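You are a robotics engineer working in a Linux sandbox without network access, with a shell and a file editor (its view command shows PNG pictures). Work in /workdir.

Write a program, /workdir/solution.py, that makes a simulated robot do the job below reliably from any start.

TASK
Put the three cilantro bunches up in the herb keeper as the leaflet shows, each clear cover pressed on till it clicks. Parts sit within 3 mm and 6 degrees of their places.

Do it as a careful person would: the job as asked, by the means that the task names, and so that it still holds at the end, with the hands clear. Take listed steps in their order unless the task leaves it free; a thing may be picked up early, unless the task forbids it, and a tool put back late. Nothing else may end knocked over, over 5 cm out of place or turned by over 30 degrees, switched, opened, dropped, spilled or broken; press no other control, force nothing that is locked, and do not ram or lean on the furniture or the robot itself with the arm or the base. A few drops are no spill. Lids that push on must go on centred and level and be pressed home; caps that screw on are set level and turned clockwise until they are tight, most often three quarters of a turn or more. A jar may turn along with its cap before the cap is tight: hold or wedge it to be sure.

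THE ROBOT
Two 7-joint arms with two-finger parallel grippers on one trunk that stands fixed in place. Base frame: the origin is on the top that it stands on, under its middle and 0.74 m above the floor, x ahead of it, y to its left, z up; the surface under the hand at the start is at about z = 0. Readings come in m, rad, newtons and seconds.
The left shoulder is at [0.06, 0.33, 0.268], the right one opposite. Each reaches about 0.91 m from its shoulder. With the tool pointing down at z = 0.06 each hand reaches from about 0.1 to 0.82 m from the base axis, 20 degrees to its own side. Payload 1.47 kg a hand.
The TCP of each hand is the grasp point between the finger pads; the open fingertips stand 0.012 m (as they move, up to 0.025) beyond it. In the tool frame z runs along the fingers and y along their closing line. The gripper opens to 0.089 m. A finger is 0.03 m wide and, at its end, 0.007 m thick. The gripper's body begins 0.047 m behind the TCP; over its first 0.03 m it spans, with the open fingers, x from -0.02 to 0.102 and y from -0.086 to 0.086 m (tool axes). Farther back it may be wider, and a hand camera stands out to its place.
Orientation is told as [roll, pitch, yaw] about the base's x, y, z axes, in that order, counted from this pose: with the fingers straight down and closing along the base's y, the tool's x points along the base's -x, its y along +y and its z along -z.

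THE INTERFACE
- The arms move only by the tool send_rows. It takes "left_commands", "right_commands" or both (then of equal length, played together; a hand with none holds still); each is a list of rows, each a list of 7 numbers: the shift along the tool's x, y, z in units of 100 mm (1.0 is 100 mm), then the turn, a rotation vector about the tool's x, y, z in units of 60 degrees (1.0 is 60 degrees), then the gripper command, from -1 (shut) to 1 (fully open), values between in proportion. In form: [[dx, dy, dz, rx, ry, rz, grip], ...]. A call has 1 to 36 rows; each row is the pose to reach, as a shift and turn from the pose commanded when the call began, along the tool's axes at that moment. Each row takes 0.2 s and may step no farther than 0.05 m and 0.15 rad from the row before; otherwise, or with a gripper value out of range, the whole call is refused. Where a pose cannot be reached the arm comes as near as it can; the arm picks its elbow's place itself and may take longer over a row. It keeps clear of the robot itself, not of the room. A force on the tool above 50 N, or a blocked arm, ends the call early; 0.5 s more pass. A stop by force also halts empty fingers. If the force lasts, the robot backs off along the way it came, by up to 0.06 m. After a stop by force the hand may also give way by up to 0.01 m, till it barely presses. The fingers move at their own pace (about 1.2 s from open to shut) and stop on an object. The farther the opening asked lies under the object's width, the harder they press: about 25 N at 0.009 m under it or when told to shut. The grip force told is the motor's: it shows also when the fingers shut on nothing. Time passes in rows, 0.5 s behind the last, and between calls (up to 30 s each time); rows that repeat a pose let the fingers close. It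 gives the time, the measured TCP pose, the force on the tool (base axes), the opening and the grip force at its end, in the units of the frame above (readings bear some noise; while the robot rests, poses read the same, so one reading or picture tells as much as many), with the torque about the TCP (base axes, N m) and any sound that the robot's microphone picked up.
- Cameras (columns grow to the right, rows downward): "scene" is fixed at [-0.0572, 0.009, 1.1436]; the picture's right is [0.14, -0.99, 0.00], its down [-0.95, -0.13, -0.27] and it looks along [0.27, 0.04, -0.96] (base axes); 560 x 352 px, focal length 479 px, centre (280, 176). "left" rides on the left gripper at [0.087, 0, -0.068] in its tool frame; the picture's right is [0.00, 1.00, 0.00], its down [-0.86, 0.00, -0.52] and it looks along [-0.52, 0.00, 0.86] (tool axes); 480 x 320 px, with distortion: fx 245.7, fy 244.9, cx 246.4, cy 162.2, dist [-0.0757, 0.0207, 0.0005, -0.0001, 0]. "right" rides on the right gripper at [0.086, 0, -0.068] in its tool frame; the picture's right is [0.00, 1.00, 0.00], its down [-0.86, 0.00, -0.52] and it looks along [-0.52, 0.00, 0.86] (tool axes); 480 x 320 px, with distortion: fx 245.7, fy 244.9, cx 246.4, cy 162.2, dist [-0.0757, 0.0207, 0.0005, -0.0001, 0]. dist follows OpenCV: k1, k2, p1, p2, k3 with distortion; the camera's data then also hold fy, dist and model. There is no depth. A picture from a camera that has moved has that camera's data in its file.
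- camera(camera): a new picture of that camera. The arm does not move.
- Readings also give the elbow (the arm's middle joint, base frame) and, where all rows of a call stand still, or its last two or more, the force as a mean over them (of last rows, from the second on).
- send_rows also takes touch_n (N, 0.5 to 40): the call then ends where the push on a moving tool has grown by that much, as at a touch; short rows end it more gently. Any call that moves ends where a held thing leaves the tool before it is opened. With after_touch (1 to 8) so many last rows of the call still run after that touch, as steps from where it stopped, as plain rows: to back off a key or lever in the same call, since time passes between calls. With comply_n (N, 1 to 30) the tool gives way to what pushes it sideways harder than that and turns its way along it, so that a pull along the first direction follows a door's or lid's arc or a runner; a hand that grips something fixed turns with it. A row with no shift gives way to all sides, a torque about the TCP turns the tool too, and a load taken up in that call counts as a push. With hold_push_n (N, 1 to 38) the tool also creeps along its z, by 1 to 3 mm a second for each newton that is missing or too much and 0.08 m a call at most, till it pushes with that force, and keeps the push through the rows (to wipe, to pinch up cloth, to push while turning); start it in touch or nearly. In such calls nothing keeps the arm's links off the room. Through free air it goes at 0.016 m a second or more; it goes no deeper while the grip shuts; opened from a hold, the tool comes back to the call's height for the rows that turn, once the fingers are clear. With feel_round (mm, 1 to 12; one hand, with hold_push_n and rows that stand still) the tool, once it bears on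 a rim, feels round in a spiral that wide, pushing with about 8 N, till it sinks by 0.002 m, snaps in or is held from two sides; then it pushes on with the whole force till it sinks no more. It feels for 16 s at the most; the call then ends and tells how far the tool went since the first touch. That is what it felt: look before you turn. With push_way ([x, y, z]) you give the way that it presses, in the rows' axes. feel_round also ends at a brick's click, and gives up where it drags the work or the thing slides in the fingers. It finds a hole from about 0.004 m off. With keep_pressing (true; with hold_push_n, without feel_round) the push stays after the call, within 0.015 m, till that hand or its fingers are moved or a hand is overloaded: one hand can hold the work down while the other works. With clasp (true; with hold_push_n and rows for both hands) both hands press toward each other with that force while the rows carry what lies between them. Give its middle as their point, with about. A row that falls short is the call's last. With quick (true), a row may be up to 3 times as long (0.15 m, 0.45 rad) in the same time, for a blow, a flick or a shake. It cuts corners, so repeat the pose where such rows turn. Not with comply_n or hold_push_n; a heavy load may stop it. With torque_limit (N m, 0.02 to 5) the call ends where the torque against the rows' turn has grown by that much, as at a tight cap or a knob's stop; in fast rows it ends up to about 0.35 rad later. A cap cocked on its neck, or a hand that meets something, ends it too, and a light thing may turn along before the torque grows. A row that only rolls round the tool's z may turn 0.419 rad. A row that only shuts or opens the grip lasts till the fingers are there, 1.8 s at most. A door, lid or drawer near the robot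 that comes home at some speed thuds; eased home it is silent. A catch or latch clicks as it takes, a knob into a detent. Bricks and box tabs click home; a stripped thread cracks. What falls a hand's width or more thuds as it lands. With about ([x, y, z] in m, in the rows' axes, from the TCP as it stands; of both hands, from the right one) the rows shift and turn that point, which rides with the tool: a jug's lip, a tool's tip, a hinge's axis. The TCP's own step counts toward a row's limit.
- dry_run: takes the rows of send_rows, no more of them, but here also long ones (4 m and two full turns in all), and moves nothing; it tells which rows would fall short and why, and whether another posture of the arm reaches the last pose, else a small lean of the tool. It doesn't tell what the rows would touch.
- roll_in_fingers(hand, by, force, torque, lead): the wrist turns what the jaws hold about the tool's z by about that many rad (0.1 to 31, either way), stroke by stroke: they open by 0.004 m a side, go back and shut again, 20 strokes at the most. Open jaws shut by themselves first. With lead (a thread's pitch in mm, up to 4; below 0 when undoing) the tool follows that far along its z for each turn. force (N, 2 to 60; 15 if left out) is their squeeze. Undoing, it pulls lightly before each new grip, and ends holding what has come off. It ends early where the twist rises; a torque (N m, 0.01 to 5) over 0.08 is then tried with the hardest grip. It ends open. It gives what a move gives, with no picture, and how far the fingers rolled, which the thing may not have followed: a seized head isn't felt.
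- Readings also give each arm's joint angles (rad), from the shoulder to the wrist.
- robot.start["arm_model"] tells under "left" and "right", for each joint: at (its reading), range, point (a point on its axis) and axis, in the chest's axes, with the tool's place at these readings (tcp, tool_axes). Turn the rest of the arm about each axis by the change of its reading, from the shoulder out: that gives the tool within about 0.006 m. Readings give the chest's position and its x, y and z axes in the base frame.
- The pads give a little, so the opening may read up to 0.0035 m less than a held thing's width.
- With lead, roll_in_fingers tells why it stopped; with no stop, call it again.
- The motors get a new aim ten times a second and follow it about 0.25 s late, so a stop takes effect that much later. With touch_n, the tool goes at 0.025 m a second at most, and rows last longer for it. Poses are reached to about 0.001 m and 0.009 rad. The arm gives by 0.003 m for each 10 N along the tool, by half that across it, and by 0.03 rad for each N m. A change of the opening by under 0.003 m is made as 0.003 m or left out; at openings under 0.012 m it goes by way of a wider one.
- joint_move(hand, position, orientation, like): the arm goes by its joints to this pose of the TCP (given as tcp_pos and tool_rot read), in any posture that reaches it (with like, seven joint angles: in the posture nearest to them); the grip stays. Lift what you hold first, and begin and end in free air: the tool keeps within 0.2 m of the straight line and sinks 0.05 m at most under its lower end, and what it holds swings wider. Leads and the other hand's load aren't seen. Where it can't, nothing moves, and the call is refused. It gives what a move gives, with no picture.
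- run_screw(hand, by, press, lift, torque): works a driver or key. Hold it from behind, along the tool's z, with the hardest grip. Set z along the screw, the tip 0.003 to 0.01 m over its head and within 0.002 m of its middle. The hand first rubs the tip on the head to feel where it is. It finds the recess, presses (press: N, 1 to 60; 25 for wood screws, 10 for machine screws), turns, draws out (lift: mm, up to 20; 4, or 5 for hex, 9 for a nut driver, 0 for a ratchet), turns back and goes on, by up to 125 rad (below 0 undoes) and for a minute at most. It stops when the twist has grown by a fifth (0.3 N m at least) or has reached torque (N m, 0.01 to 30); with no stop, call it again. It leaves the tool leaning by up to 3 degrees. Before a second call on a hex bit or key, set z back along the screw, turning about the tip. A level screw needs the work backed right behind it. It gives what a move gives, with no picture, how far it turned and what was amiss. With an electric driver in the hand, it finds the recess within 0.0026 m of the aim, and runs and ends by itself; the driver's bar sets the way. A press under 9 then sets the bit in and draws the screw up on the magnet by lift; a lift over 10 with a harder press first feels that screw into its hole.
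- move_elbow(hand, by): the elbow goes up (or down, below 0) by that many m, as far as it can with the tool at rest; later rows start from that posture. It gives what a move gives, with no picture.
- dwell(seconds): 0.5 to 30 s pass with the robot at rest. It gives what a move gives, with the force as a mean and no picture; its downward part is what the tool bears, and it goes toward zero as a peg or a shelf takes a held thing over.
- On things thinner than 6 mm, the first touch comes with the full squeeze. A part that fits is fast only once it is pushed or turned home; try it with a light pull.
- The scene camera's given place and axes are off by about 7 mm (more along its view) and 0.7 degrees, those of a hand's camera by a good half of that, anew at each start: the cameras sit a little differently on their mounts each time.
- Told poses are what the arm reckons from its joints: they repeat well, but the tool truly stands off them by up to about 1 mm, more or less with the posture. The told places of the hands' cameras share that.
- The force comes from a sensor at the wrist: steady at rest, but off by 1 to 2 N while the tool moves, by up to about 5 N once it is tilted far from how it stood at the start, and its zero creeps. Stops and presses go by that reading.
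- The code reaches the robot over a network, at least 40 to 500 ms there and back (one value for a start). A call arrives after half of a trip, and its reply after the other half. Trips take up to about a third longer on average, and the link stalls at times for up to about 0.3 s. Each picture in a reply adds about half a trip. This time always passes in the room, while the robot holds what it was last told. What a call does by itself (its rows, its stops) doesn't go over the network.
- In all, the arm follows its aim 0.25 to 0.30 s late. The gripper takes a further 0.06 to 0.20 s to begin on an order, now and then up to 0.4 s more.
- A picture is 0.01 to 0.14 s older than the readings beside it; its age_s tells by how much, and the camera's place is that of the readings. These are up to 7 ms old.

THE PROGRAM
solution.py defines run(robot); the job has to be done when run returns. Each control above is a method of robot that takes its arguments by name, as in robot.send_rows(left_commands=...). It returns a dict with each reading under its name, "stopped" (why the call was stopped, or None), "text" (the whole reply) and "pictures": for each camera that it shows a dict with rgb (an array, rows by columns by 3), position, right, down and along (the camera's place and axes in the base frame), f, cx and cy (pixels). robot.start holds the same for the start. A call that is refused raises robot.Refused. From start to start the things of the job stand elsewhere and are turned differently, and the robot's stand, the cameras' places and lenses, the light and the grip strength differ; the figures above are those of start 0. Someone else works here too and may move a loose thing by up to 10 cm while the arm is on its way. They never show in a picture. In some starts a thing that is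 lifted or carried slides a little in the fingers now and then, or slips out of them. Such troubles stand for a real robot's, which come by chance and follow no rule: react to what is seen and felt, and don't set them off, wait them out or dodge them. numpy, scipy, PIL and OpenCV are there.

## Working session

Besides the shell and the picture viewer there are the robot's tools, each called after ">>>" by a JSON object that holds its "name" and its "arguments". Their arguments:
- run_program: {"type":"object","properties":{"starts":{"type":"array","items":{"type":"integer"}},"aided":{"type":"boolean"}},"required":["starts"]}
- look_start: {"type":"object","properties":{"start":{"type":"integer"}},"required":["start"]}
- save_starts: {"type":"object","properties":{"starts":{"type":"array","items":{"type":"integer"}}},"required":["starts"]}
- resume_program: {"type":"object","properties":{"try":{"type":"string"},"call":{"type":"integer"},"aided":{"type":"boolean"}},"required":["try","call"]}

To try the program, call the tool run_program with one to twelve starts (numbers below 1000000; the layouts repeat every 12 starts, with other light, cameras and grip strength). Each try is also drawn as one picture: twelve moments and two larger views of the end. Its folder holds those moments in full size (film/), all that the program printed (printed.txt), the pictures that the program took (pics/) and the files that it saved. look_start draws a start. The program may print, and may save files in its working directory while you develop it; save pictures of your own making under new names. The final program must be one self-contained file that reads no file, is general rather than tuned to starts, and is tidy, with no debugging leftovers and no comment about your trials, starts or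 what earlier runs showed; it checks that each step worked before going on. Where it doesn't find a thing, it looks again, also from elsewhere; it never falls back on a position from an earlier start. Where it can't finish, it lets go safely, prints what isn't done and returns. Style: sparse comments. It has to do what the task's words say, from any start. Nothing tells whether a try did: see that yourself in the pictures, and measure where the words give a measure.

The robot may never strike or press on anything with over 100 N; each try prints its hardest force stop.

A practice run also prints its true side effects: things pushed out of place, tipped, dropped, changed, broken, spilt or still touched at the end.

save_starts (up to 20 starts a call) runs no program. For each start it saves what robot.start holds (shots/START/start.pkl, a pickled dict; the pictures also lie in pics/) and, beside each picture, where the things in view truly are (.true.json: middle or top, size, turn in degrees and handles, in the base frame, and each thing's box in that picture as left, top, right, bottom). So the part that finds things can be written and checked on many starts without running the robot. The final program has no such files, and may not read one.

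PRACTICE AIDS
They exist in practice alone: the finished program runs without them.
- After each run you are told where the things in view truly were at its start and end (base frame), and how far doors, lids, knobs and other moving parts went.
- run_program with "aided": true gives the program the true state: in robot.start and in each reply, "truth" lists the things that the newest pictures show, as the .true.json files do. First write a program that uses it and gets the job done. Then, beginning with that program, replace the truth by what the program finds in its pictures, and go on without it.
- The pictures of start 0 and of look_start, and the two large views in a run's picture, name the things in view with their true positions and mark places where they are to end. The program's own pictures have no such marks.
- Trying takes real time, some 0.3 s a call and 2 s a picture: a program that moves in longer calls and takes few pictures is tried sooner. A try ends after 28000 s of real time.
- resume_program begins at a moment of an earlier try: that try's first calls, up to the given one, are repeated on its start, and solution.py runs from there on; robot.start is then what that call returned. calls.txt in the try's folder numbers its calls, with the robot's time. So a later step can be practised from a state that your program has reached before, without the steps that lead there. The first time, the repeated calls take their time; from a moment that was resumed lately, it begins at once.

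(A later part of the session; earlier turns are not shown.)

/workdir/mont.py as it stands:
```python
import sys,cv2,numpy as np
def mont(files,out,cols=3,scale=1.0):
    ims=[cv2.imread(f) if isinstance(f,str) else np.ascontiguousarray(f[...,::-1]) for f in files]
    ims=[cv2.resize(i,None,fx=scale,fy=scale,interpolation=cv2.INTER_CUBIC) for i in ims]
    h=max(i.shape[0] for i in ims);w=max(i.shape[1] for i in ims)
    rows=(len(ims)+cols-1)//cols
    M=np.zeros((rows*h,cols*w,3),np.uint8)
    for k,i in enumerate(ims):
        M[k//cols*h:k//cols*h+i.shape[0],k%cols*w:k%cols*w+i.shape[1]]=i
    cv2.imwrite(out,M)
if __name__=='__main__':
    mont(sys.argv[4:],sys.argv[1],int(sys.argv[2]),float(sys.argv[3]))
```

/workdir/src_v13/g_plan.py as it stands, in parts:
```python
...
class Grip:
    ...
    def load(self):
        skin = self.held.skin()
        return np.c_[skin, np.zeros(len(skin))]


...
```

>>> {"name": "run_program", "arguments": {"starts": [280,281,282,283,284,285,286,287]}}

```text
start 280: the program ran to its end; ended at 1221 s after 590 calls; force stops 0; side effects: none; picture: runs/044_start280/film.png
truly, at the start (base frame, m): keeper cup middle [0.193, 0.099, 0.035], turned -99.0 degrees; stem holder middle [0.413, 0.129, 0.028], turned 25.0 degrees; cilantro bunch middle [0.285, -0.311, 0.03], turned -85.0 degrees; keeper cup middle [0.26, 0.226, 0.039], turned -90.0 degrees; stem holder middle [0.339, 0.329, 0.028], turned -13.0 degrees; cilantro bunch middle [0.291, -0.386, 0.03], turned -85.0 degrees; keeper cup middle [0.227, 0.312, 0.039], turned 134.0 degrees; stem holder middle [0.436, 0.336, 0.023], turned 54.0 degrees; cilantro bunch middle [0.298, -0.46, 0.03], turned -85.0 degrees; clear cover middle [0.413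, -0.286, 0.038], turned 57.0 degrees; clear cover middle [0.47, -0.366, 0.038], turned -166.0 degrees; clear cover middle [0.485, -0.48, 0.038], turned -43.0 degrees; cup board middle [0.315, 0.226, 0.005], turned -90.0 degrees; herb keeper base middle [0.35, -0.074, 0.016], turned -90.0 degrees; herb keeper leaflet middle [0.584, 0.059, 0.133], turned -91.0 degrees; glass lid middle [0.38, 0.73, 0.2], turned -86.0 degrees
truly, at the end (base frame, m): keeper cup middle [0.35, -0.073, 0.043], turned -137.0 degrees; stem holder middle [0.351, -0.159, 0.064], turned 3.0 degrees; cilantro bunch middle [0.35, 0.011, 0.09], turned 38.0 degrees; keeper cup middle [0.351, -0.159, 0.043], turned -94.0 degrees; stem holder middle [0.35, -0.074, 0.064], turned -63.0 degrees; cilantro bunch middle [0.351, -0.16, 0.09], turned 34.0 degrees; keeper cup middle [0.35, 0.012, 0.043], turned 129.0 degrees; stem holder middle [0.349, 0.011, 0.064], turned 45.0 degrees; cilantro bunch middle [0.349, -0.073, 0.09], turned 27.0 degrees; clear cover middle [0.35, -0.073, 0.118], turned 54.0 degrees; clear cover middle [0.35, 0.012, 0.118], turned -134.0 degrees; clear cover middle [0.351, -0.159, 0.118], turned 86.0 degrees; cup board middle [0.315, 0.226, 0.005], turned -90.0 degrees; herb board middle [0.378, -0.427, 0.011], turned -101.0 degrees
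truly, parts that move: top right island unit drawer slides from 0 (shut) to 475 (open) mm: 0 at the start, 0 to 0 on the way, 0 at the end
Looking again, as the cup could not be gripped
Looking again, as the bunch does not show between the fingers
Something was heard to fall.
Something was heard to fall.
Looking again, as the cover is not in its place
Done: all three covers clicked.

start 281: the program ran to its end; ended at 979 s after 478 calls; force stops 0; side effects: none; picture: runs/044_start281/film.png
truly, at the start (base frame, m): keeper cup middle [0.231, 0.113, 0.039], turned 112.0 degrees; stem holder middle [0.313, 0.107, 0.028], turned -21.0 degrees; cilantro bunch middle [0.242, -0.289, 0.03], turned -90.0 degrees; keeper cup middle [0.19, 0.233, 0.039], turned 111.0 degrees; stem holder middle [0.289, 0.25, 0.028], turned 82.0 degrees; cilantro bunch middle [0.242, -0.364, 0.03], turned -90.0 degrees; keeper cup middle [0.224, 0.349, 0.039], turned 42.0 degrees; stem holder middle [0.363, 0.256, 0.028], turned -91.0 degrees; cilantro bunch middle [0.242, -0.439, 0.03], turned -90.0 degrees; clear cover middle [0.2, -0.191, 0.033], turned 149.0 degrees; clear cover middle [0.416, -0.17, 0.028], turned -62.0 degrees; clear cover middle [0.382, -0.509, 0.035], turned -134.0 degrees; herb keeper leaflet middle [0.542, 0.205, 0.133], turned -83.0 degrees; herb keeper base middle [0.3, -0.074, 0.016], turned -90.0 degrees; cup board middle [0.268, 0.228, 0.005], turned -87.0 degrees; glass lid middle [0.33, 0.73, 0.2], turned -86.0 degrees
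truly, at the end (base frame, m): keeper cup middle [0.3, -0.16, 0.043], turned 146.0 degrees; stem holder middle [0.301, -0.074, 0.064], turned -22.0 degrees; cilantro bunch middle [0.301, -0.074, 0.09], turned 71.0 degrees; keeper cup middle [0.3, 0.011, 0.043], turned 51.0 degrees; stem holder middle [0.3, 0.012, 0.064], turned 82.0 degrees; cilantro bunch middle [0.3, -0.159, 0.09], turned 41.0 degrees; keeper cup middle [0.301, -0.074, 0.043], turned -51.0 degrees; stem holder middle [0.3, -0.16, 0.064], turned -102.0 degrees; cilantro bunch middle [0.301, 0.011, 0.09], turned 75.0 degrees; clear cover middle [0.3, -0.16, 0.118], turned 3.0 degrees; clear cover middle [0.3, 0.011, 0.118], turned -60.0 degrees; clear cover middle [0.301, -0.074, 0.118], turned -18.0 degrees; herb board middle [0.295, -0.364, 0.011], turned -90.0 degrees; cup board middle [0.268, 0.228, 0.005], turned -87.0 degrees; herb keeper leaflet middle [0.542, 0.205, 0.133], turned -83.0 degrees
Looking again, as the cup could not be gripped
Done: all three covers clicked.

start 282: the program ran to its end; ended at 1269 s after 634 calls; force stops 0; side effects: none; picture: runs/044_start282/film.png
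truly, at the start (base frame, m): keeper cup middle [0.307, 0.216, 0.039], turned 57.0 degrees; stem holder middle [0.338, 0.139, 0.028], turned -3.0 degrees; cilantro bunch middle [0.296, -0.321, 0.03], turned -92.0 degrees; keeper cup middle [0.156, 0.215, 0.026], turned 99.0 degrees; stem holder middle [0.416, 0.105, 0.028], turned 79.0 degrees; cilantro bunch middle [0.293, -0.396, 0.03], turned -92.0 degrees; keeper cup middle [0.233, 0.421, 0.026], turned -148.0 degrees; stem holder middle [0.395, 0.308, 0.028], turned 35.0 degrees; cilantro bunch middle [0.29, -0.47, 0.03], turned -92.0 degrees; clear cover middle [0.458, -0.285, 0.038], turned -169.0 degrees; clear cover middle [0.48, -0.41, 0.038], turned 173.0 degrees; clear cover middle [0.416, -0.479, 0.038], turned 39.0 degrees; herb keeper base middle [0.35, -0.074, 0.016], turned -90.0 degrees; cup board middle [0.315, 0.226, 0.005], turned -90.0 degrees; herb keeper leaflet middle [0.584, 0.059, 0.133], turned -95.0 degrees; glass lid middle [0.38, 0.73, 0.2], turned -86.0 degrees
truly, at the end (base frame, m): keeper cup middle [0.351, -0.159, 0.043], turned 76.0 degrees; stem holder middle [0.35, -0.073, 0.064], turned -4.0 degrees; cilantro bunch middle [0.35, -0.158, 0.09], turned 56.0 degrees; keeper cup middle [0.35, -0.074, 0.043], turned -113.0 degrees; stem holder middle [0.351, -0.159, 0.064], turned 85.0 degrees; cilantro bunch middle [0.351, -0.073, 0.09], turned 46.0 degrees; keeper cup middle [0.349, 0.011, 0.043], turned 97.0 degrees; stem holder middle [0.349, 0.011, 0.064], turned 16.0 degrees; cilantro bunch middle [0.35, 0.012, 0.09], turned 34.0 degrees; clear cover middle [0.351, -0.159, 0.118], turned -28.0 degrees; clear cover middle [0.349, 0.011, 0.118], turned -151.0 degrees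; clear cover middle [0.35, -0.074, 0.118], turned -48.0 degrees; herb board middle [0.346, -0.398, 0.011], turned -92.0 degrees; cup board middle [0.315, 0.226, 0.005], turned -90.0 degrees
truly, parts that move: top right island unit drawer slides from 0 (shut) to 475 (open) mm: 0 at the start, 0 to 0 on the way, 0 at the end; second right island unit drawer slides from 0 (shut) to 475 (open) mm: 0 at the start, 0 to 0 on the way, 0 at the end
Looking again, as the stem holder could not be gripped
Looking again, as the stem holder is not where it was
Done: all three covers clicked.

start 283: the program ran to its end; ended at 940 s after 472 calls; force stops 0; side effects: none; picture: runs/044_start283/film.png
truly, at the start (base frame, m): keeper cup middle [0.408, 0.253, 0.039], turned 0.0 degrees; stem holder middle [0.335, 0.146, 0.028], turned -123.0 degrees; cilantro bunch middle [0.301, -0.281, 0.03], turned -98.0 degrees; keeper cup middle [0.26, 0.226, 0.039], turned -90.0 degrees; stem holder middle [0.329, 0.279, 0.028], turned -178.0 degrees; cilantro bunch middle [0.291, -0.355, 0.03], turned -98.0 degrees; keeper cup middle [0.193, 0.321, 0.035], turned -99.0 degrees; stem holder middle [0.345, 0.396, 0.022], turned -166.0 degrees; cilantro bunch middle [0.281, -0.43, 0.03], turned -98.0 degrees; clear cover middle [0.483, -0.216, 0.028], turned 158.0 degrees; clear cover middle [0.447, -0.377, 0.066], turned -98.0 degrees; clear cover middle [0.435, -0.466, 0.066], turned -98.0 degrees; glass lid middle [0.38, 0.73, 0.2], turned -86.0 degrees; top right island unit drawer middle [0.147, 0.75, 0.035], slid to 0.0 (shut 0.0, open 0.475); herb keeper base middle [0.35, -0.074, 0.016], turned -90.0 degrees; ladle middle [0.625, 0.67, 0.204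], turned 94.0 degrees
truly, at the end (base frame, m): keeper cup middle [0.35, -0.159, 0.043], turned 5.0 degrees; stem holder middle [0.35, -0.16, 0.064], turned -141.0 degrees; cilantro bunch middle [0.349, 0.011, 0.09], turned 46.0 degrees; keeper cup middle [0.351, -0.074, 0.043], turned -101.0 degrees; stem holder middle [0.35, -0.074, 0.064], turned -175.0 degrees; cilantro bunch middle [0.351, -0.16, 0.09], turned 40.0 degrees; keeper cup middle [0.35, 0.011, 0.043], turned 62.0 degrees; stem holder middle [0.35, 0.011, 0.064], turned -105.0 degrees; cilantro bunch middle [0.35, -0.072, 0.09], turned 78.0 degrees; clear cover middle [0.35, -0.159, 0.118], turned -40.0 degrees; clear cover middle [0.351, -0.074, 0.118], turned -88.0 degrees; clear cover middle [0.35, 0.011, 0.118], turned -88.0 degrees; herb board middle [0.344, -0.363, 0.011], turned -98.0 degrees; cup board middle [0.315, 0.226, 0.005], turned -90.0 degrees
truly, parts that move: top right island unit drawer slides from 0 (shut) to 475 (open) mm: 0 at the start, 0 to 0 on the way, 0 at the end
Looking again, as the cup could not be gripped
Done: all three covers clicked.

start 284: the program ran to its end; ended at 940 s after 475 calls; force stops 0; side effects: none; picture: runs/044_start284/film.png
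truly, at the start (base frame, m): keeper cup middle [0.24, 0.031, 0.026], turned 177.0 degrees; stem holder middle [0.36, 0.105, 0.028], turned 98.0 degrees; cilantro bunch middle [0.292, -0.289, 0.03], turned -90.0 degrees; keeper cup middle [0.222, 0.238, 0.039], turned 63.0 degrees; stem holder middle [0.385, 0.212, 0.028], turned -14.0 degrees; cilantro bunch middle [0.292, -0.364, 0.03], turned -90.0 degrees; keeper cup middle [0.266, 0.422, 0.026], turned -41.0 degrees; stem holder middle [0.427, 0.357, 0.024], turned 91.0 degrees; cilantro bunch middle [0.292, -0.439, 0.03], turned -90.0 degrees; clear cover middle [0.496, -0.14, 0.028], turned 52.0 degrees; clear cover middle [0.432, -0.352, 0.038], turned 166.0 degrees; clear cover middle [0.45, -0.454, 0.066], turned -90.0 degrees; herb keeper leaflet middle [0.601, 0.198, 0.133], turned -78.0 degrees; herb keeper base middle [0.35, -0.074, 0.016], turned -90.0 degrees; cup board middle [0.309, 0.222, 0.005], turned -93.0 degrees; ladle middle [0.625, 0.67, 0.204], turned 94.0 degrees
truly, at the end (base frame, m): keeper cup middle [0.35, -0.073, 0.043], turned -146.0 degrees; stem holder middle [0.35, -0.073, 0.064], turned 80.0 degrees; cilantro bunch middle [0.351, -0.16, 0.09], turned 51.0 degrees; keeper cup middle [0.351, -0.159, 0.043], turned -125.0 degrees; stem holder middle [0.351, -0.159, 0.064], turned -27.0 degrees; cilantro bunch middle [0.35, -0.074, 0.09], turned 50.0 degrees; keeper cup middle [0.35, 0.011, 0.043], turned 117.0 degrees; stem holder middle [0.35, 0.012, 0.064], turned 137.0 degrees; cilantro bunch middle [0.351, 0.011, 0.09], turned 58.0 degrees; clear cover middle [0.35, -0.073, 0.118], turned 106.0 degrees; clear cover middle [0.351, -0.159, 0.118], turned 21.0 degrees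; clear cover middle [0.35, 0.011, 0.118], turned -79.0 degrees; herb board middle [0.345, -0.364, 0.011], turned -90.0 degrees; cup board middle [0.309, 0.222, 0.005], turned -93.0 degrees
truly, parts that move: top right island unit drawer slides from 0 (shut) to 475 (open) mm: 0 at the start, 0 to 0 on the way, 0 at the end; second right island unit drawer slides from 0 (shut) to 475 (open) mm: 0 at the start, 0 to 0 on the way, 0 at the end
Done: all three covers clicked.

start 285: the program ran to its end; ended at 892 s after 428 calls; force stops 0; side effects: none; picture: runs/044_start285/film.png
truly, at the start (base frame, m): keeper cup middle [0.254, 0.137, 0.039], turned -88.0 degrees; stem holder middle [0.398, 0.114, 0.028], turned 32.0 degrees; cilantro bunch middle [0.3, -0.306, 0.03], turned -92.0 degrees; keeper cup middle [0.23, 0.209, 0.039], turned -176.0 degrees; stem holder middle [0.344, 0.23, 0.028], turned 152.0 degrees; cilantro bunch middle [0.297, -0.381, 0.03], turned -92.0 degrees; keeper cup middle [0.205, 0.311, 0.039], turned 169.0 degrees; stem holder middle [0.37, 0.346, 0.028], turned -78.0 degrees; cilantro bunch middle [0.294, -0.455, 0.03], turned -92.0 degrees; clear cover middle [0.428, -0.269, 0.038], turned -7.0 degrees; clear cover middle [0.42, -0.36, 0.038], turned -109.0 degrees; clear cover middle [0.484, -0.47, 0.038], turned -32.0 degrees; cup board middle [0.306, 0.229, 0.005], turned -88.0 degrees; herb keeper leaflet middle [0.605, 0.159, 0.133], turned -82.0 degrees; herb keeper base middle [0.35, -0.074, 0.016], turned -90.0 degrees; glass lid middle [0.38, 0.73, 0.2], turned -86.0 degrees
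truly, at the end (base frame, m): keeper cup middle [0.35, -0.073, 0.043], turned -85.0 degrees; stem holder middle [0.349, -0.16, 0.064], turned 35.0 degrees; cilantro bunch middle [0.35, -0.16, 0.09], turned 65.0 degrees; keeper cup middle [0.349, -0.16, 0.043], turned 173.0 degrees; stem holder middle [0.349, -0.073, 0.064], turned 143.0 degrees; cilantro bunch middle [0.349, 0.012, 0.09], turned 27.0 degrees; keeper cup middle [0.35, 0.011, 0.043], turned 150.0 degrees; stem holder middle [0.35, 0.011, 0.064], turned -79.0 degrees; cilantro bunch middle [0.35, -0.074, 0.09], turned 38.0 degrees; clear cover middle [0.349, -0.16, 0.118], turned 12.0 degrees; clear cover middle [0.35, -0.073, 0.118], turned -4.0 degrees; clear cover middle [0.35, 0.011, 0.118], turned -139.0 degrees; herb board middle [0.35, -0.383, 0.011], turned -92.0 degrees; cup board middle [0.306, 0.229, 0.005], turned -88.0 degrees
truly, parts that move: top right island unit drawer slides from 0 (shut) to 475 (open) mm: 0 at the start, 0 to 0 on the way, 0 at the end
Done: all three covers clicked.

start 286: the program ran to its end; ended at 1164 s after 566 calls; force stops 0; side effects: none; picture: runs/044_start286/film.png
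truly, at the start (base frame, m): keeper cup middle [0.155, 0.063, 0.026], turned 74.0 degrees; stem holder middle [0.414, 0.121, 0.028], turned 124.0 degrees; cilantro bunch middle [0.292, -0.289, 0.03], turned -90.0 degrees; keeper cup middle [0.285, 0.227, 0.039], turned 155.0 degrees; stem holder middle [0.291, 0.121, 0.028], turned -115.0 degrees; cilantro bunch middle [0.292, -0.364, 0.03], turned -90.0 degrees; keeper cup middle [0.269, 0.395, 0.026], turned 12.0 degrees; stem holder middle [0.404, 0.324, 0.028], turned 18.0 degrees; cilantro bunch middle [0.292, -0.439, 0.03], turned -90.0 degrees; clear cover middle [0.465, -0.233, 0.038], turned -177.0 degrees; clear cover middle [0.478, -0.391, 0.038], turned -139.0 degrees; clear cover middle [0.47, -0.478, 0.038], turned 48.0 degrees; herb keeper base middle [0.35, -0.074, 0.016], turned -90.0 degrees; herb keeper leaflet middle [0.611, 0.083, 0.133], turned -100.0 degrees; cup board middle [0.311, 0.216, 0.005], turned -89.0 degrees; herb board middle [0.345, -0.364, 0.011], turned -90.0 degrees
truly, at the end (base frame, m): keeper cup middle [0.35, 0.012, 0.043], turned 104.0 degrees; stem holder middle [0.35, -0.158, 0.064], turned 116.0 degrees; cilantro bunch middle [0.35, -0.159, 0.09], turned 65.0 degrees; keeper cup middle [0.35, -0.158, 0.043], turned 155.0 degrees; stem holder middle [0.35, -0.073, 0.064], turned -83.0 degrees; cilantro bunch middle [0.35, -0.073, 0.09], turned 38.0 degrees; keeper cup middle [0.35, -0.073, 0.043], turned 167.0 degrees; stem holder middle [0.35, 0.012, 0.064], turned 25.0 degrees; cilantro bunch middle [0.351, 0.012, 0.09], turned 26.0 degrees; clear cover middle [0.35, -0.073, 0.118], turned -169.0 degrees; clear cover middle [0.35, 0.012, 0.118], turned 147.0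 degrees; clear cover middle [0.35, -0.158, 0.118], turned 1.0 degrees; herb board middle [0.345, -0.364, 0.011], turned -90.0 degrees; cup board middle [0.311, 0.216, 0.005], turned -89.0 degrees
truly, parts that move: top right island unit drawer slides from 0 (shut) to 475 (open) mm: 0 at the start, 0 to 0 on the way, 0 at the end; second right island unit drawer slides from 0 (shut) to 475 (open) mm: 0 at the start, 0 to 0 on the way, 0 at the end
Done: all three covers clicked.

start 287: the program ran to its end; ended at 1144 s after 515 calls; force stops 0; side effects: none; picture: runs/044_start287/film.png
truly, at the start (base frame, m): keeper cup middle [0.272, 0.11, 0.039], turned 11.0 degrees; stem holder middle [0.389, 0.108, 0.028], turned -59.0 degrees; cilantro bunch middle [0.292, -0.289, 0.03], turned -90.0 degrees; keeper cup middle [0.217, 0.192, 0.039], turned -110.0 degrees; stem holder middle [0.373, 0.376, 0.024], turned 22.0 degrees; cilantro bunch middle [0.292, -0.364, 0.03], turned -90.0 degrees; keeper cup middle [0.26, 0.416, 0.026], turned 167.0 degrees; stem holder middle [0.345, 0.295, 0.028], turned 89.0 degrees; cilantro bunch middle [0.292, -0.439, 0.03], turned -90.0 degrees; clear cover middle [0.465, -0.262, 0.038], turned 147.0 degrees; clear cover middle [0.438, -0.382, 0.038], turned -174.0 degrees; clear cover middle [0.472, -0.479, 0.038], turned -45.0 degrees; cup board middle [0.319, 0.229, 0.005], turned -91.0 degrees; herb keeper leaflet middle [0.608, 0.129, 0.133], turned -83.0 degrees; herb keeper base middle [0.35, -0.074, 0.016], turned -90.0 degrees; herb board middle [0.345, -0.364, 0.011], turned -90.0 degrees
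truly, at the end (base frame, m): keeper cup middle [0.351, -0.158, 0.043], turned 11.0 degrees; stem holder middle [0.351, -0.159, 0.064], turned -76.0 degrees; cilantro bunch middle [0.35, -0.159, 0.09], turned 44.0 degrees; keeper cup middle [0.351, -0.074, 0.043], turned -80.0 degrees; stem holder middle [0.35, 0.012, 0.064], turned 177.0 degrees; cilantro bunch middle [0.35, -0.075, 0.09], turned 71.0 degrees; keeper cup middle [0.35, 0.011, 0.043], turned -3.0 degrees; stem holder middle [0.351, -0.074, 0.064], turned 101.0 degrees; cilantro bunch middle [0.351, 0.011, 0.09], turned 49.0 degrees; clear cover middle [0.351, -0.074, 0.118], turned -175.0 degrees; clear cover middle [0.351, -0.158, 0.118], turned 140.0 degrees; clear cover middle [0.35, 0.011, 0.118], turned 104.0 degrees; herb board middle [0.345, -0.364, 0.011], turned -90.0 degrees; cup board middle [0.319, 0.229, 0.005], turned -91.0 degrees
truly, parts that move: top right island unit drawer slides from 0 (shut) to 475 (open) mm: 0 at the start, 0 to 0 on the way, 0 at the end; second right island unit drawer slides from 0 (shut) to 475 (open) mm: 0 at the start, 0 to 0 on the way, 0 at the end
Looking again, as the stem holder could not be gripped
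Done: all three covers clicked.
```

View /workdir/runs/044_start280/film.png

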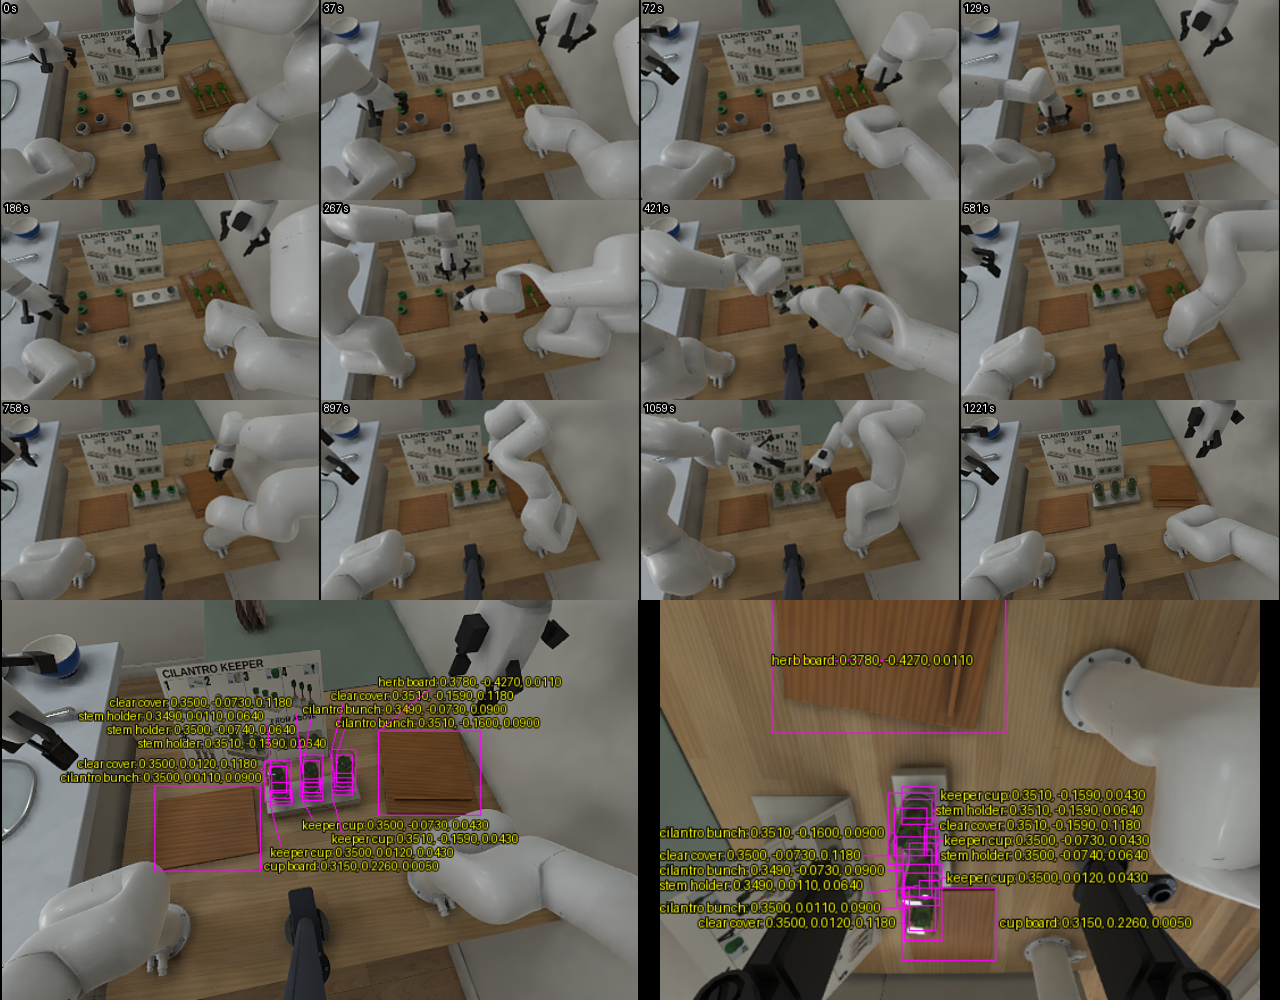

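```bash
cd /workdir; cat runs/044_start280/printed.txt; ls runs/044_start280/pics | grep png | tr '\n' ' '; python3 - <<'E'
L=[l.split() for l in open('/workdir/runs/044_start280/calls.txt')]
p=0;o=[]
for l in L:
    t=float(l[1]);o.append('%s:%s%.1f'%(l[0],l[3][0],t-p)+('@%d'%t if int(l[0])%20==0 else ''));p=t
print(' '.join(o[225:]))
E
```

```text
Looking again, as the cup could not be gripped
Looking again, as the bunch does not show between the fingers
Something was heard to fall.
Something was heard to fall.
Looking again, as the cover is not in its place
Done: all three covers clicked.
000_left.png 000_right.png 000_scene.png 006_right.png 010_right.png 013_left.png 016_left.png 018_left.png 022_left.png 025_left.png 028_left.png 030_left.png 033_left.png 035_left.png 038_left.png 040_left.png 043_left.png 046_right.png 053_right.png 056_right.png 060_right.png 063_right.png 069_right.png 071_right.png 074_right.png 076_right.png 078_right.png 082_left.png 084_left.png 088_left.png 091_left.png 102_left.png 103_right.png 109_left.png 110_right.png 116_left.png 128_left.png 130_left.png 132_left.png 134_left.png 137_left.png 139_left.png 142_left.png 152_left.png 153_right.png 158_left.png 159_right.png 165_left.png 177_left.png 178_right.png 183_left.png 184_right.png 190_left.png 193_left.png 196_left.png 200_left.png 209_left.png 210_right.png 216_left.png 217_right.png 222_left.png 232_left.png 233_right.png 238_left.png 239_right.png 244_left.png 256_left.png 257_right.png 264_left.png 265_right.png 273_right.png 292_right.png 295_right.png 298_right.png 302_right.png 315_right.png 316_left.png 321_right.png 322_left.png 327_right.png 329_right.png 332_right.png 335_right.png 337_right.png 339_right.png 342_right.png 352_right.png 353_left.png 358_right.png 359_left.png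 365_right.png 367_right.png 370_right.png 372_right.png 374_right.png 379_right.png 385_right.png 398_right.png 399_left.png 410_right.png 412_right.png 415_right.png 417_right.png 419_right.png 421_right.png 424_right.png 434_right.png 435_left.png 440_right.png 441_left.png 444_right.png 446_right.png 448_right.png 450_right.png 452_right.png 454_right.png 459_right.png 468_right.png 469_left.png 483_right.png 485_right.png 488_right.png 490_right.png 492_right.png 494_right.png 500_right.png 514_right.png 515_left.png 536_right.png 538_right.png 540_right.png 549_right.png 561_right.png 562_left.png 607_right.png 609_right.png 612_right.png 616_right.png 625_right.png 626_left.png 639_right.png 641_right.png 643_right.png 226:c0.1 227:c0.2 228:j2.6 229:s1.5 230:j3.9 231:j2.1 232:j2.2 233:j2.2 234:s1.3 235:c0.1 236:s4.9 237:s6.0 238:s1.3 239:s1.2 240:s2.9@457 241:j6.7 242:j2.4 243:j1.5 244:j1.4 245:j1.9 246:s3.8 247:s5.0 248:s1.2 249:s2.7 250:j2.6 251:j2.4 252:c0.2 253:j2.8 254:j2.6 255:c0.1 256:j2.3 257:c0.1 258:j26.1 259:s1.4 260:c0.2@524 261:s4.2 262:s6.3 263:s1.2 264:s1.5 265:s2.9 266:j2.6 267:j1.8 268:j1.8 269:j1.5 270:j2.7 271:j2.0 272:c0.1 273:c0.2 274:s3.4 275:s5.8 276:s1.7 277:s2.7 278:c0.1 279:c0.2 280:j2.4@569 281:j1.7 282:j2.7 283:j1.9 284:c0.1 285:j2.8 286:c0.2 287:j1.8 288:c0.1 289:j2.2 290:j1.8 291:c0.1 292:j2.2 293:c0.1 294:j1.5 295:c0.1 296:j7.5 297:s1.3 298:c0.1 299:s4.2 300:s6.1@608 301:s1.3 302:s1.0 303:s2.9 304:j3.6 305:j1.8 306:j5.5 307:c0.1 308:c0.2 309:s2.8 310:s6.0 311:s1.7 312:s2.9 313:c0.1 314:c0.2 315:j2.6 316:j2.7 317:j2.2 318:j1.4 319:c0.1 320:j1.9@649 321:c0.1 322:j1.9 323:j1.7 324:c0.2 325:j2.2 326:c0.1 327:j1.8 328:c0.1 329:j2.4 330:j2.2 331:j2.1 332:j2.1 333:c0.2 334:j4.2 335:j1.8 336:j1.8 337:j1.7 338:s1.3 339:c0.1 340:s4.2@681 341:s6.1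 342:s1.3 343:s1.0 344:s3.1 345:j2.5 346:j1.8 347:j1.6 348:j2.0 349:j2.4 350:c0.1 351:c0.2 352:d1.4 353:d1.1 354:j2.7 355:j2.4 356:j2.1 357:s2.0 358:s1.6 359:s2.3 360:j1.7@720 361:c0.1 362:j1.5 363:c0.1 364:j2.3 365:j2.0 366:c0.1 367:j3.6 368:c0.2 369:j2.5 370:c0.1 371:j1.8 372:c0.2 373:j4.7 374:s1.3 375:c0.1 376:s4.2 377:s6.1 378:s1.2 379:s1.3 380:s3.7@758 381:j3.0 382:j1.8 383:j3.1 384:c0.1 385:c0.2 386:s2.8 387:s6.3 388:s1.4 389:s2.9 390:c0.1 391:c0.2 392:j3.3 393:j2.0 394:c0.1 395:j2.1 396:c0.1 397:j2.5 398:c0.1 399:j1.8 400:c0.1@792 401:j2.1 402:c0.1 403:j2.2 404:c0.1 405:s8.5 406:j2.0 407:s1.6 408:c0.1 409:s1.7 410:s6.0 411:s1.3 412:s1.3 413:s3.0 414:j2.6 415:j1.4 416:j2.5 417:c0.1 418:c0.2 419:s3.5 420:s4.5@836 421:s5.7 422:s8.0 423:s6.9 424:s2.6 425:s2.7 426:s2.1 427:s1.7 428:j1.9 429:j1.7 430:j2.6 431:c0.1 432:j1.9 433:c0.1 434:j2.4 435:j2.1 436:c0.1 437:j2.2 438:c0.2 439:j2.2 440:c0.1@884 441:j2.0 442:c0.2 443:s5.6 444:j2.6 445:j2.5 446:s0.9 447:c0.1 448:s1.7 449:s6.0 450:s1.3 451:s1.2 452:s3.1 453:j2.7 454:j1.8 455:j2.4 456:j2.4 457:j2.6 458:j3.0 459:j2.1 460:j2.2@930 461:c0.1 462:c0.2 463:s2.7 464:s4.4 465:s5.5 466:s8.0 467:s7.1 468:s2.7 469:s2.7 470:s2.1 471:s1.6 472:j2.0 473:j1.8 474:j2.1 475:s1.8 476:s2.1 477:s4.4 478:s2.7 479:s2.6 480:s1.5@988 481:j2.2 482:c0.1 483:j1.6 484:c0.2 485:j2.7 486:c0.1 487:s6.0 488:j2.5 489:j1.9 490:j1.7 491:j2.3 492:j2.3 493:s0.9 494:c0.1 495:s3.6 496:s6.1 497:s1.3 498:s1.2 499:s2.9 500:j2.2@1030 501:j1.5 502:j2.5 503:j2.0 504:j1.8 505:c0.1 506:c0.2 507:s2.7 508:s4.5 509:s5.6 510:s8.0 511:s1.9 512:s0.9 513:s1.4 514:s0.8 515:s1.5 516:s0.9 517:s1.6 518:s0.8 519:s1.5 520:s0.9@1071 521:s1.4 522:s0.9 523:s1.5 524:s0.9 525:s1.4 526:s0.8 527:s1.5 528:s0.9 529:s1.3 530:s0.9 531:s6.6 532:s2.7 533:s8.0 534:s7.1 535:s2.7 536:s2.6 537:s2.6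 538:s2.7 539:j2.8 540:j1.8@1122 541:j1.8 542:s1.9 543:s2.0 544:s5.1 545:s1.7 546:d1.1 547:d1.1 548:j1.2 549:c0.1 550:j1.6 551:c0.1 552:j2.2 553:j2.0 554:c0.3 555:s2.9 556:j1.3 557:s0.9 558:c0.1 559:s1.9 560:s6.0@1158 561:s1.3 562:s1.2 563:s3.1 564:j1.2 565:j1.5 566:j2.7 567:c0.1 568:c0.2 569:s2.6 570:s4.5 571:s5.5 572:s8.0 573:s7.1 574:s2.7 575:s2.6 576:s2.1 577:s1.7 578:j2.4 579:j2.3 580:c0.1@1210 581:j1.8 582:c0.1 583:j1.9 584:c0.1 585:d1.4 586:d1.1 587:j2.1 588:s1.2
```

```bash
cd /workdir/runs/044_start280/pics; python3 ../../../mont.py /workdir/v/a.png 4 0.8 063_right.png 273_right.png 292_right.png 295_right.png 298_right.png 302_right.png 327_right.png 329_right.png 332_right.png 342_right.png 365_right.png 385_right.png 398_right.png 399_left.png 410_right.png 424_right.png; cd /workdir; cp v/a.png v/b.png; cd runs/044_start280/pics;  python3 ../../../mont.py /workdir/v/a.png 4 0.8 536_right.png 549_right.png 561_right.png 562_left.png 607_right.png 609_right.png 612_right.png 616_right.png 625_right.png 626_left.png 639_right.png 643_right.png
```

```text
(no output)
```

View /workdir/v/b.png

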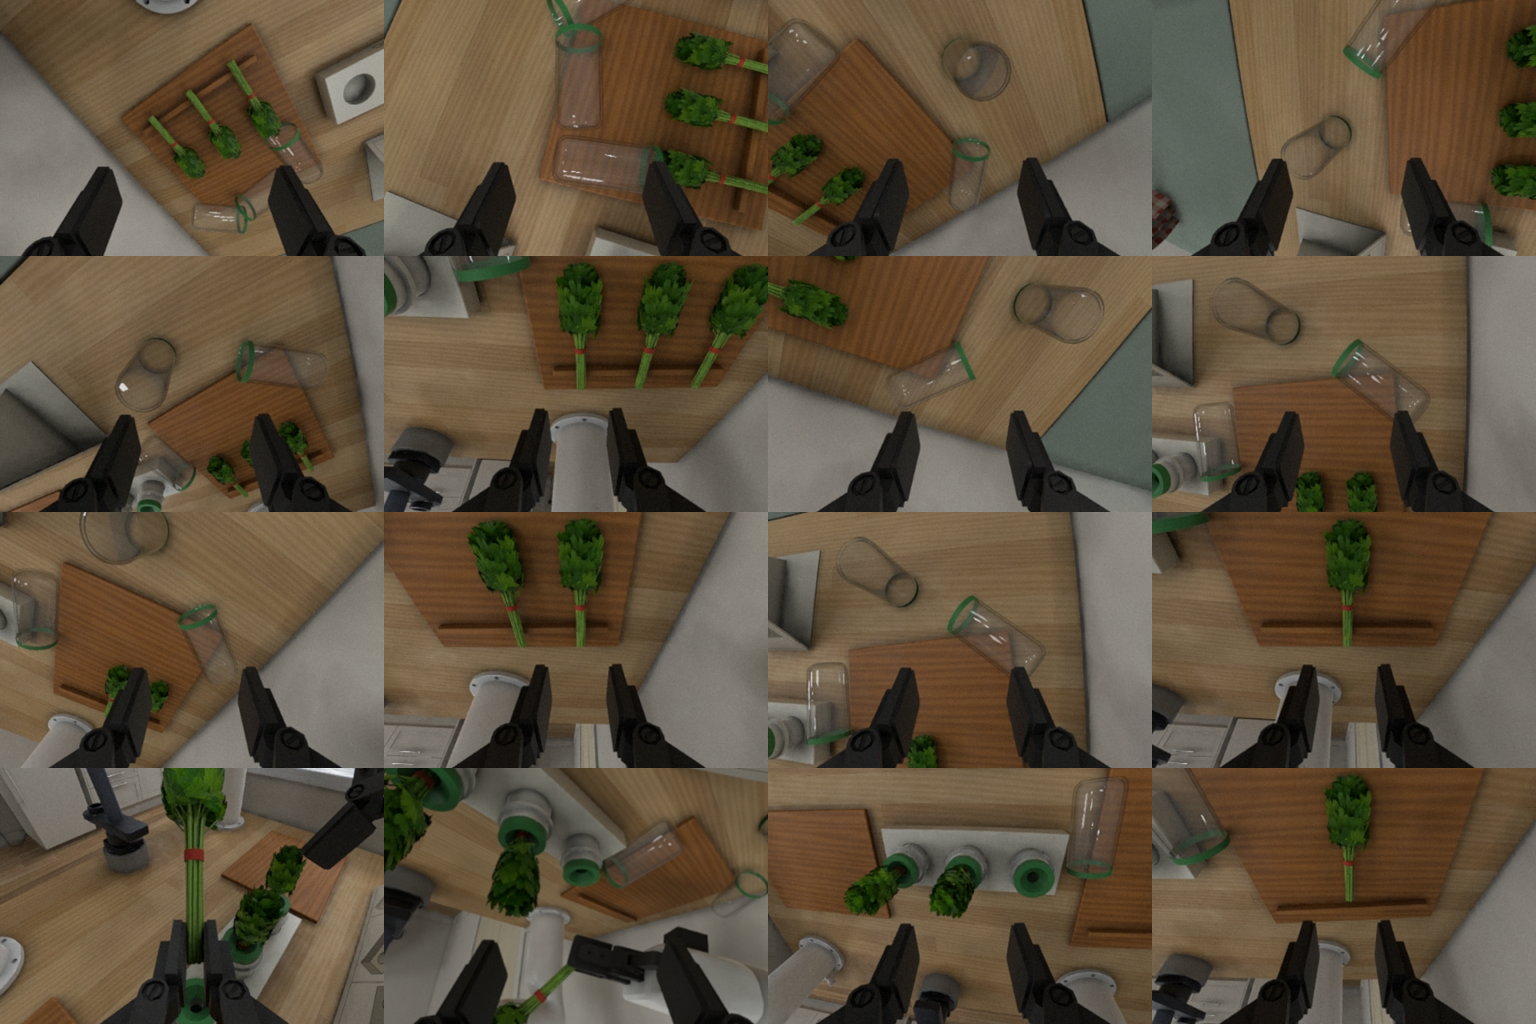

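View /workdir/v/a.png

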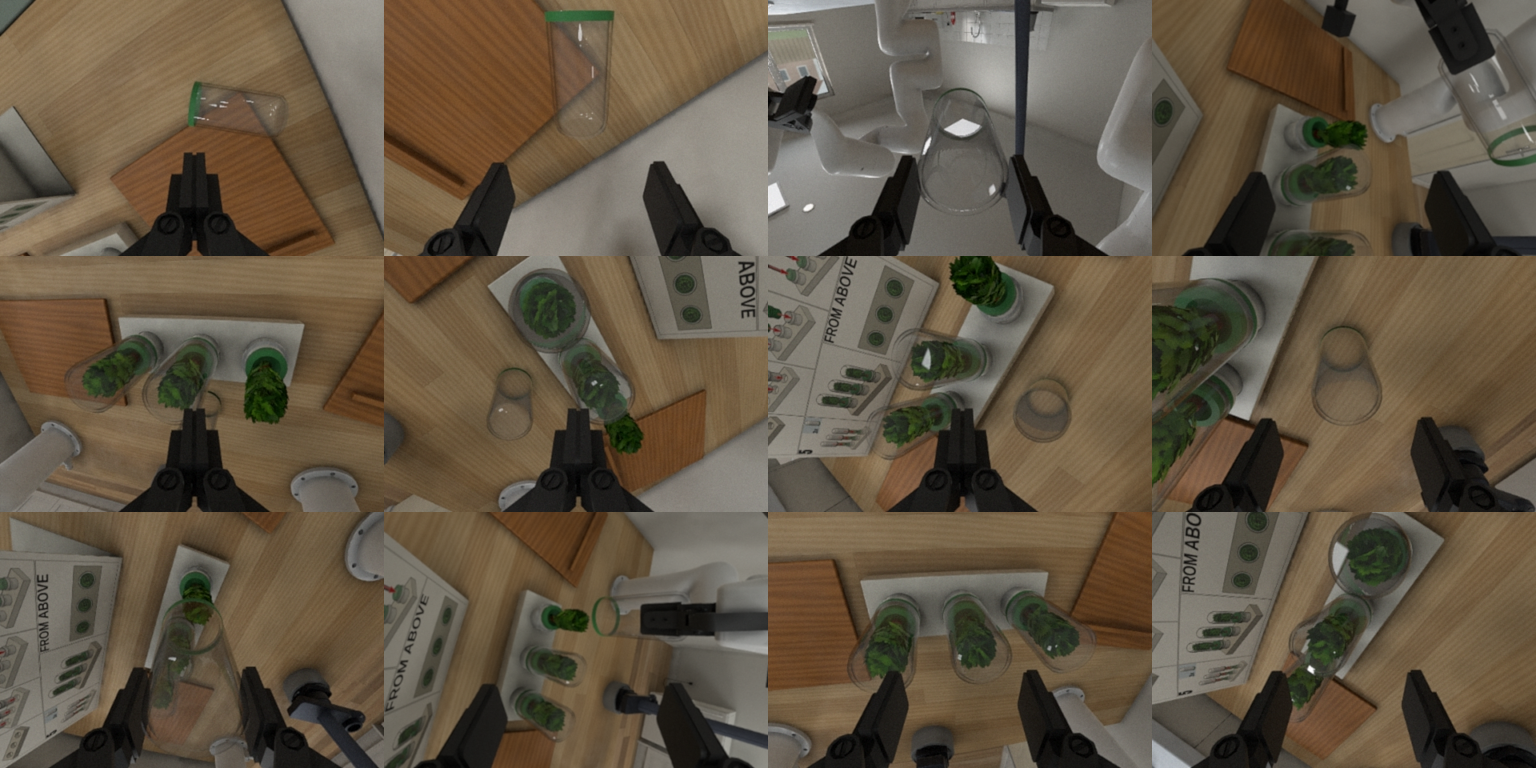

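```bash
cd /workdir/runs/044_start280/pics; for n in 459 468 500 514 549 561 616 625; do python3 -c "
import json,numpy as np
d=json.load(open('${n}_right.json'));print($n,{k:np.round(v,3).tolist() for k,v in d.items() if k in('position','right','down','along')})"; done; cat 562_left.json | tr -d ' \n' | cut -c1-300; echo; python3 ../../../mont.py /workdir/v/a.png 4 0.8 444_right.png 450_right.png 459_right.png 468_right.png 469_left.png 483_right.png 488_right.png 492_right.png 500_right.png 514_right.png 515_left.png 538_right.png; ls ../film; grep -n "def list_grips" -A34 /workdir/src/g_plan.py; sed -n 1,36p /workdir/src/g_plan.py
```

```text
459 {'position': [0.663, -0.33, 0.226], 'right': [0.002, -1.0, 0.002], 'down': [-0.857, -0.001, 0.515], 'along': [-0.515, -0.003, -0.857]}
468 {'position': [0.431, 0.041, 0.372], 'right': [0.342, -0.94, -0.004], 'down': [-0.804, -0.295, 0.517], 'along': [-0.487, -0.174, -0.856]}
500 {'position': [0.457, -0.248, 0.193], 'right': [-0.145, 0.974, 0.172], 'down': [0.98, 0.166, -0.114], 'along': [-0.139, 0.152, -0.978]}
514 {'position': [0.233, -0.072, 0.27], 'right': [0.003, 1.0, 0.002], 'down': [0.07, -0.002, 0.998], 'along': [0.998, -0.003, -0.07]}
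549 {'position': [0.52, -0.441, 0.22], 'right': [0.784, -0.621, -0.003], 'down': [-0.535, -0.678, 0.503], 'along': [-0.315, -0.393, -0.864]}
561 {'position': [0.405, -0.204, 0.208], 'right': [-0.642, -0.766, -0.002], 'down': [0.397, -0.335, 0.855], 'along': [-0.656, 0.548, 0.519]}
616 {'position': [0.286, -0.145, 0.225], 'right': [-0.866, -0.497, 0.053], 'down': [-0.401, 0.755, 0.519], 'along': [-0.298, 0.428, -0.853]}
625 {'position': [0.379, -0.239, 0.372], 'right': [-0.939, -0.345, 0.002], 'down': [-0.293, 0.802, 0.52], 'along': [-0.181, 0.488, -0.854]}
{"position":[0.492,-0.0056,0.3052],"right":[-0.7042,-0.0307,0.7094],"down":[-0.3699,0.8686,-0.3295],"along":[-0.6061,-0.4944,-0.6231],"f":245.7,"cx":246.4,"cy":162.2,"fy":244.9,"dist":[-0.0757,0.0207,0.0005,-0.0001,0],"model":"radial","age_s":0.13}

00_0s.png
01_37s.png
02_72s.png
03_129s.png
04_186s.png
05_267s.png
06_421s.png
07_581s.png
08_758s.png
09_897s.png
10_1059s.png
11_1221s.png
40:def list_grips(kind):
41-    """Grips that leave the hand clear of the part, the surest first. Lean is the tool's angle to the part's axis."""
42-    grips = []
43-    for rank, (height, width) in enumerate(kind.holds):
44-        hand = hand_balls(width + 0.004, fine=True)
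45-        for lean in [0.0] + [way * lean for lean in LEANS for way in (1, -1)]:
46-            axis = np.array([np.sin(lean), 0, -np.cos(lean)])
47-            for depth in (0.017, 0.012, 0.008, 0.005):
48-                held = Part(kind, (finger_tip(width) - depth) * Z - height * axis, axis)
49-                margin = np.where(hand[:, 2] > -0.02, 0.0, 0.005)
50-                if clearance(held.rods(), hand[:, :3], hand[:, 3] + margin) > 0:
51-                    cost = 0.3 * rank + 0.7 * (abs(lean) - kind.lean) ** 2 + (0.017 - depth) ** 2 * 8000
52-                    cost += 0.25 * (lean > 0.6)  # the camera would not see the lower end
53-                    grips.append(Grip(held, width, cost))
54-    length = kind.high - kind.low
55-    for axis in (Y, -Y) if length < FULL_OPENING - 0.02 else ():  # end to end, for a part that lies against something
56-        grips += [Grip(Part(kind, (finger_tip(length) - depth) * Z, axis), length, 2.5 - 50 * depth)
57-                  for depth in (0.004, -0.004)]
58-    return sorted(grips, key=lambda grip: grip.cost)
59-
60-
61-def near(obstacles, point, reach):
62-    return [obstacle for obstacle in obstacles if obstacle.distance(point[None])[0] < reach]
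63-
64-
65-def hand_gaps(obstacles, p, R, balls):
66-    """Clearance of the hand; its body, which is known less well than the fingers, is taken to be larger."""
67-    return clearance(obstacles, tool_points(p, R, balls), balls[:, 3] + np.where(balls[:, 2] < -0.04, 0.004, 0))
68-
69-
70-def straight(a, b):
71-    return np.linspace(a, b, int(norm(b - a) / 0.035) + 2)[1:]
72-
73-
74-def tightness(gap, wanted):
# ---------------------------------------------------------------- planning grasps

CLUTTER_TOP = 0.135  # no loose part reaches higher
ROLLS = np.radians(np.arange(0, 360, 10))
LEANS = np.radians([15, 30, 45, 55, 65, 75, 90, 105, 120, 135, 150])


class Grip:
    """A part as it sits between the fingers, in the tool frame."""

    def __init__(self, held, width, cost=0.0):
        self.held, self.width, self.cost = held, width, cost

    def tool_poses(self, part, rolls):
        across = Y if abs(self.held.axis[1]) < 0.7 else X
        R = frame_about(part.axis) @ rot_z(rolls) @ frame_about(self.held.axis, across).T
        return part.centre - R @ self.held.centre, R

    def nearest_pose(self, part, R):
        """The tool pose for having the part there that is turned least from R."""
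        R = swing(R @ self.held.axis, part.axis) @ R
        return part.centre - R @ self.held.centre, R

    def part(self, p, R):
        return Part(self.held.kind, p + R @ self.held.centre, R @ self.held.axis)

    def drop(self, top):
        """How far above its seat the part has to be let go for the fingers to stay above top."""
        kind = self.held.kind
        fingers = hand_balls(self.width, True)
        fingers = fingers[clearance(self.held.rods(), fingers[:, None, :3], fingers[:, 3:]) < 0.012]
        reach = ((fingers[:, :3] - self.held.centre) @ self.held.axis - fingers[:, 3]).min()
        return max(top + 0.002 - kind.seat - reach, 0) if kind in (HOLDER, BUNCH) else 0.0

    def load(self):
        skin = self.held.skin()
```

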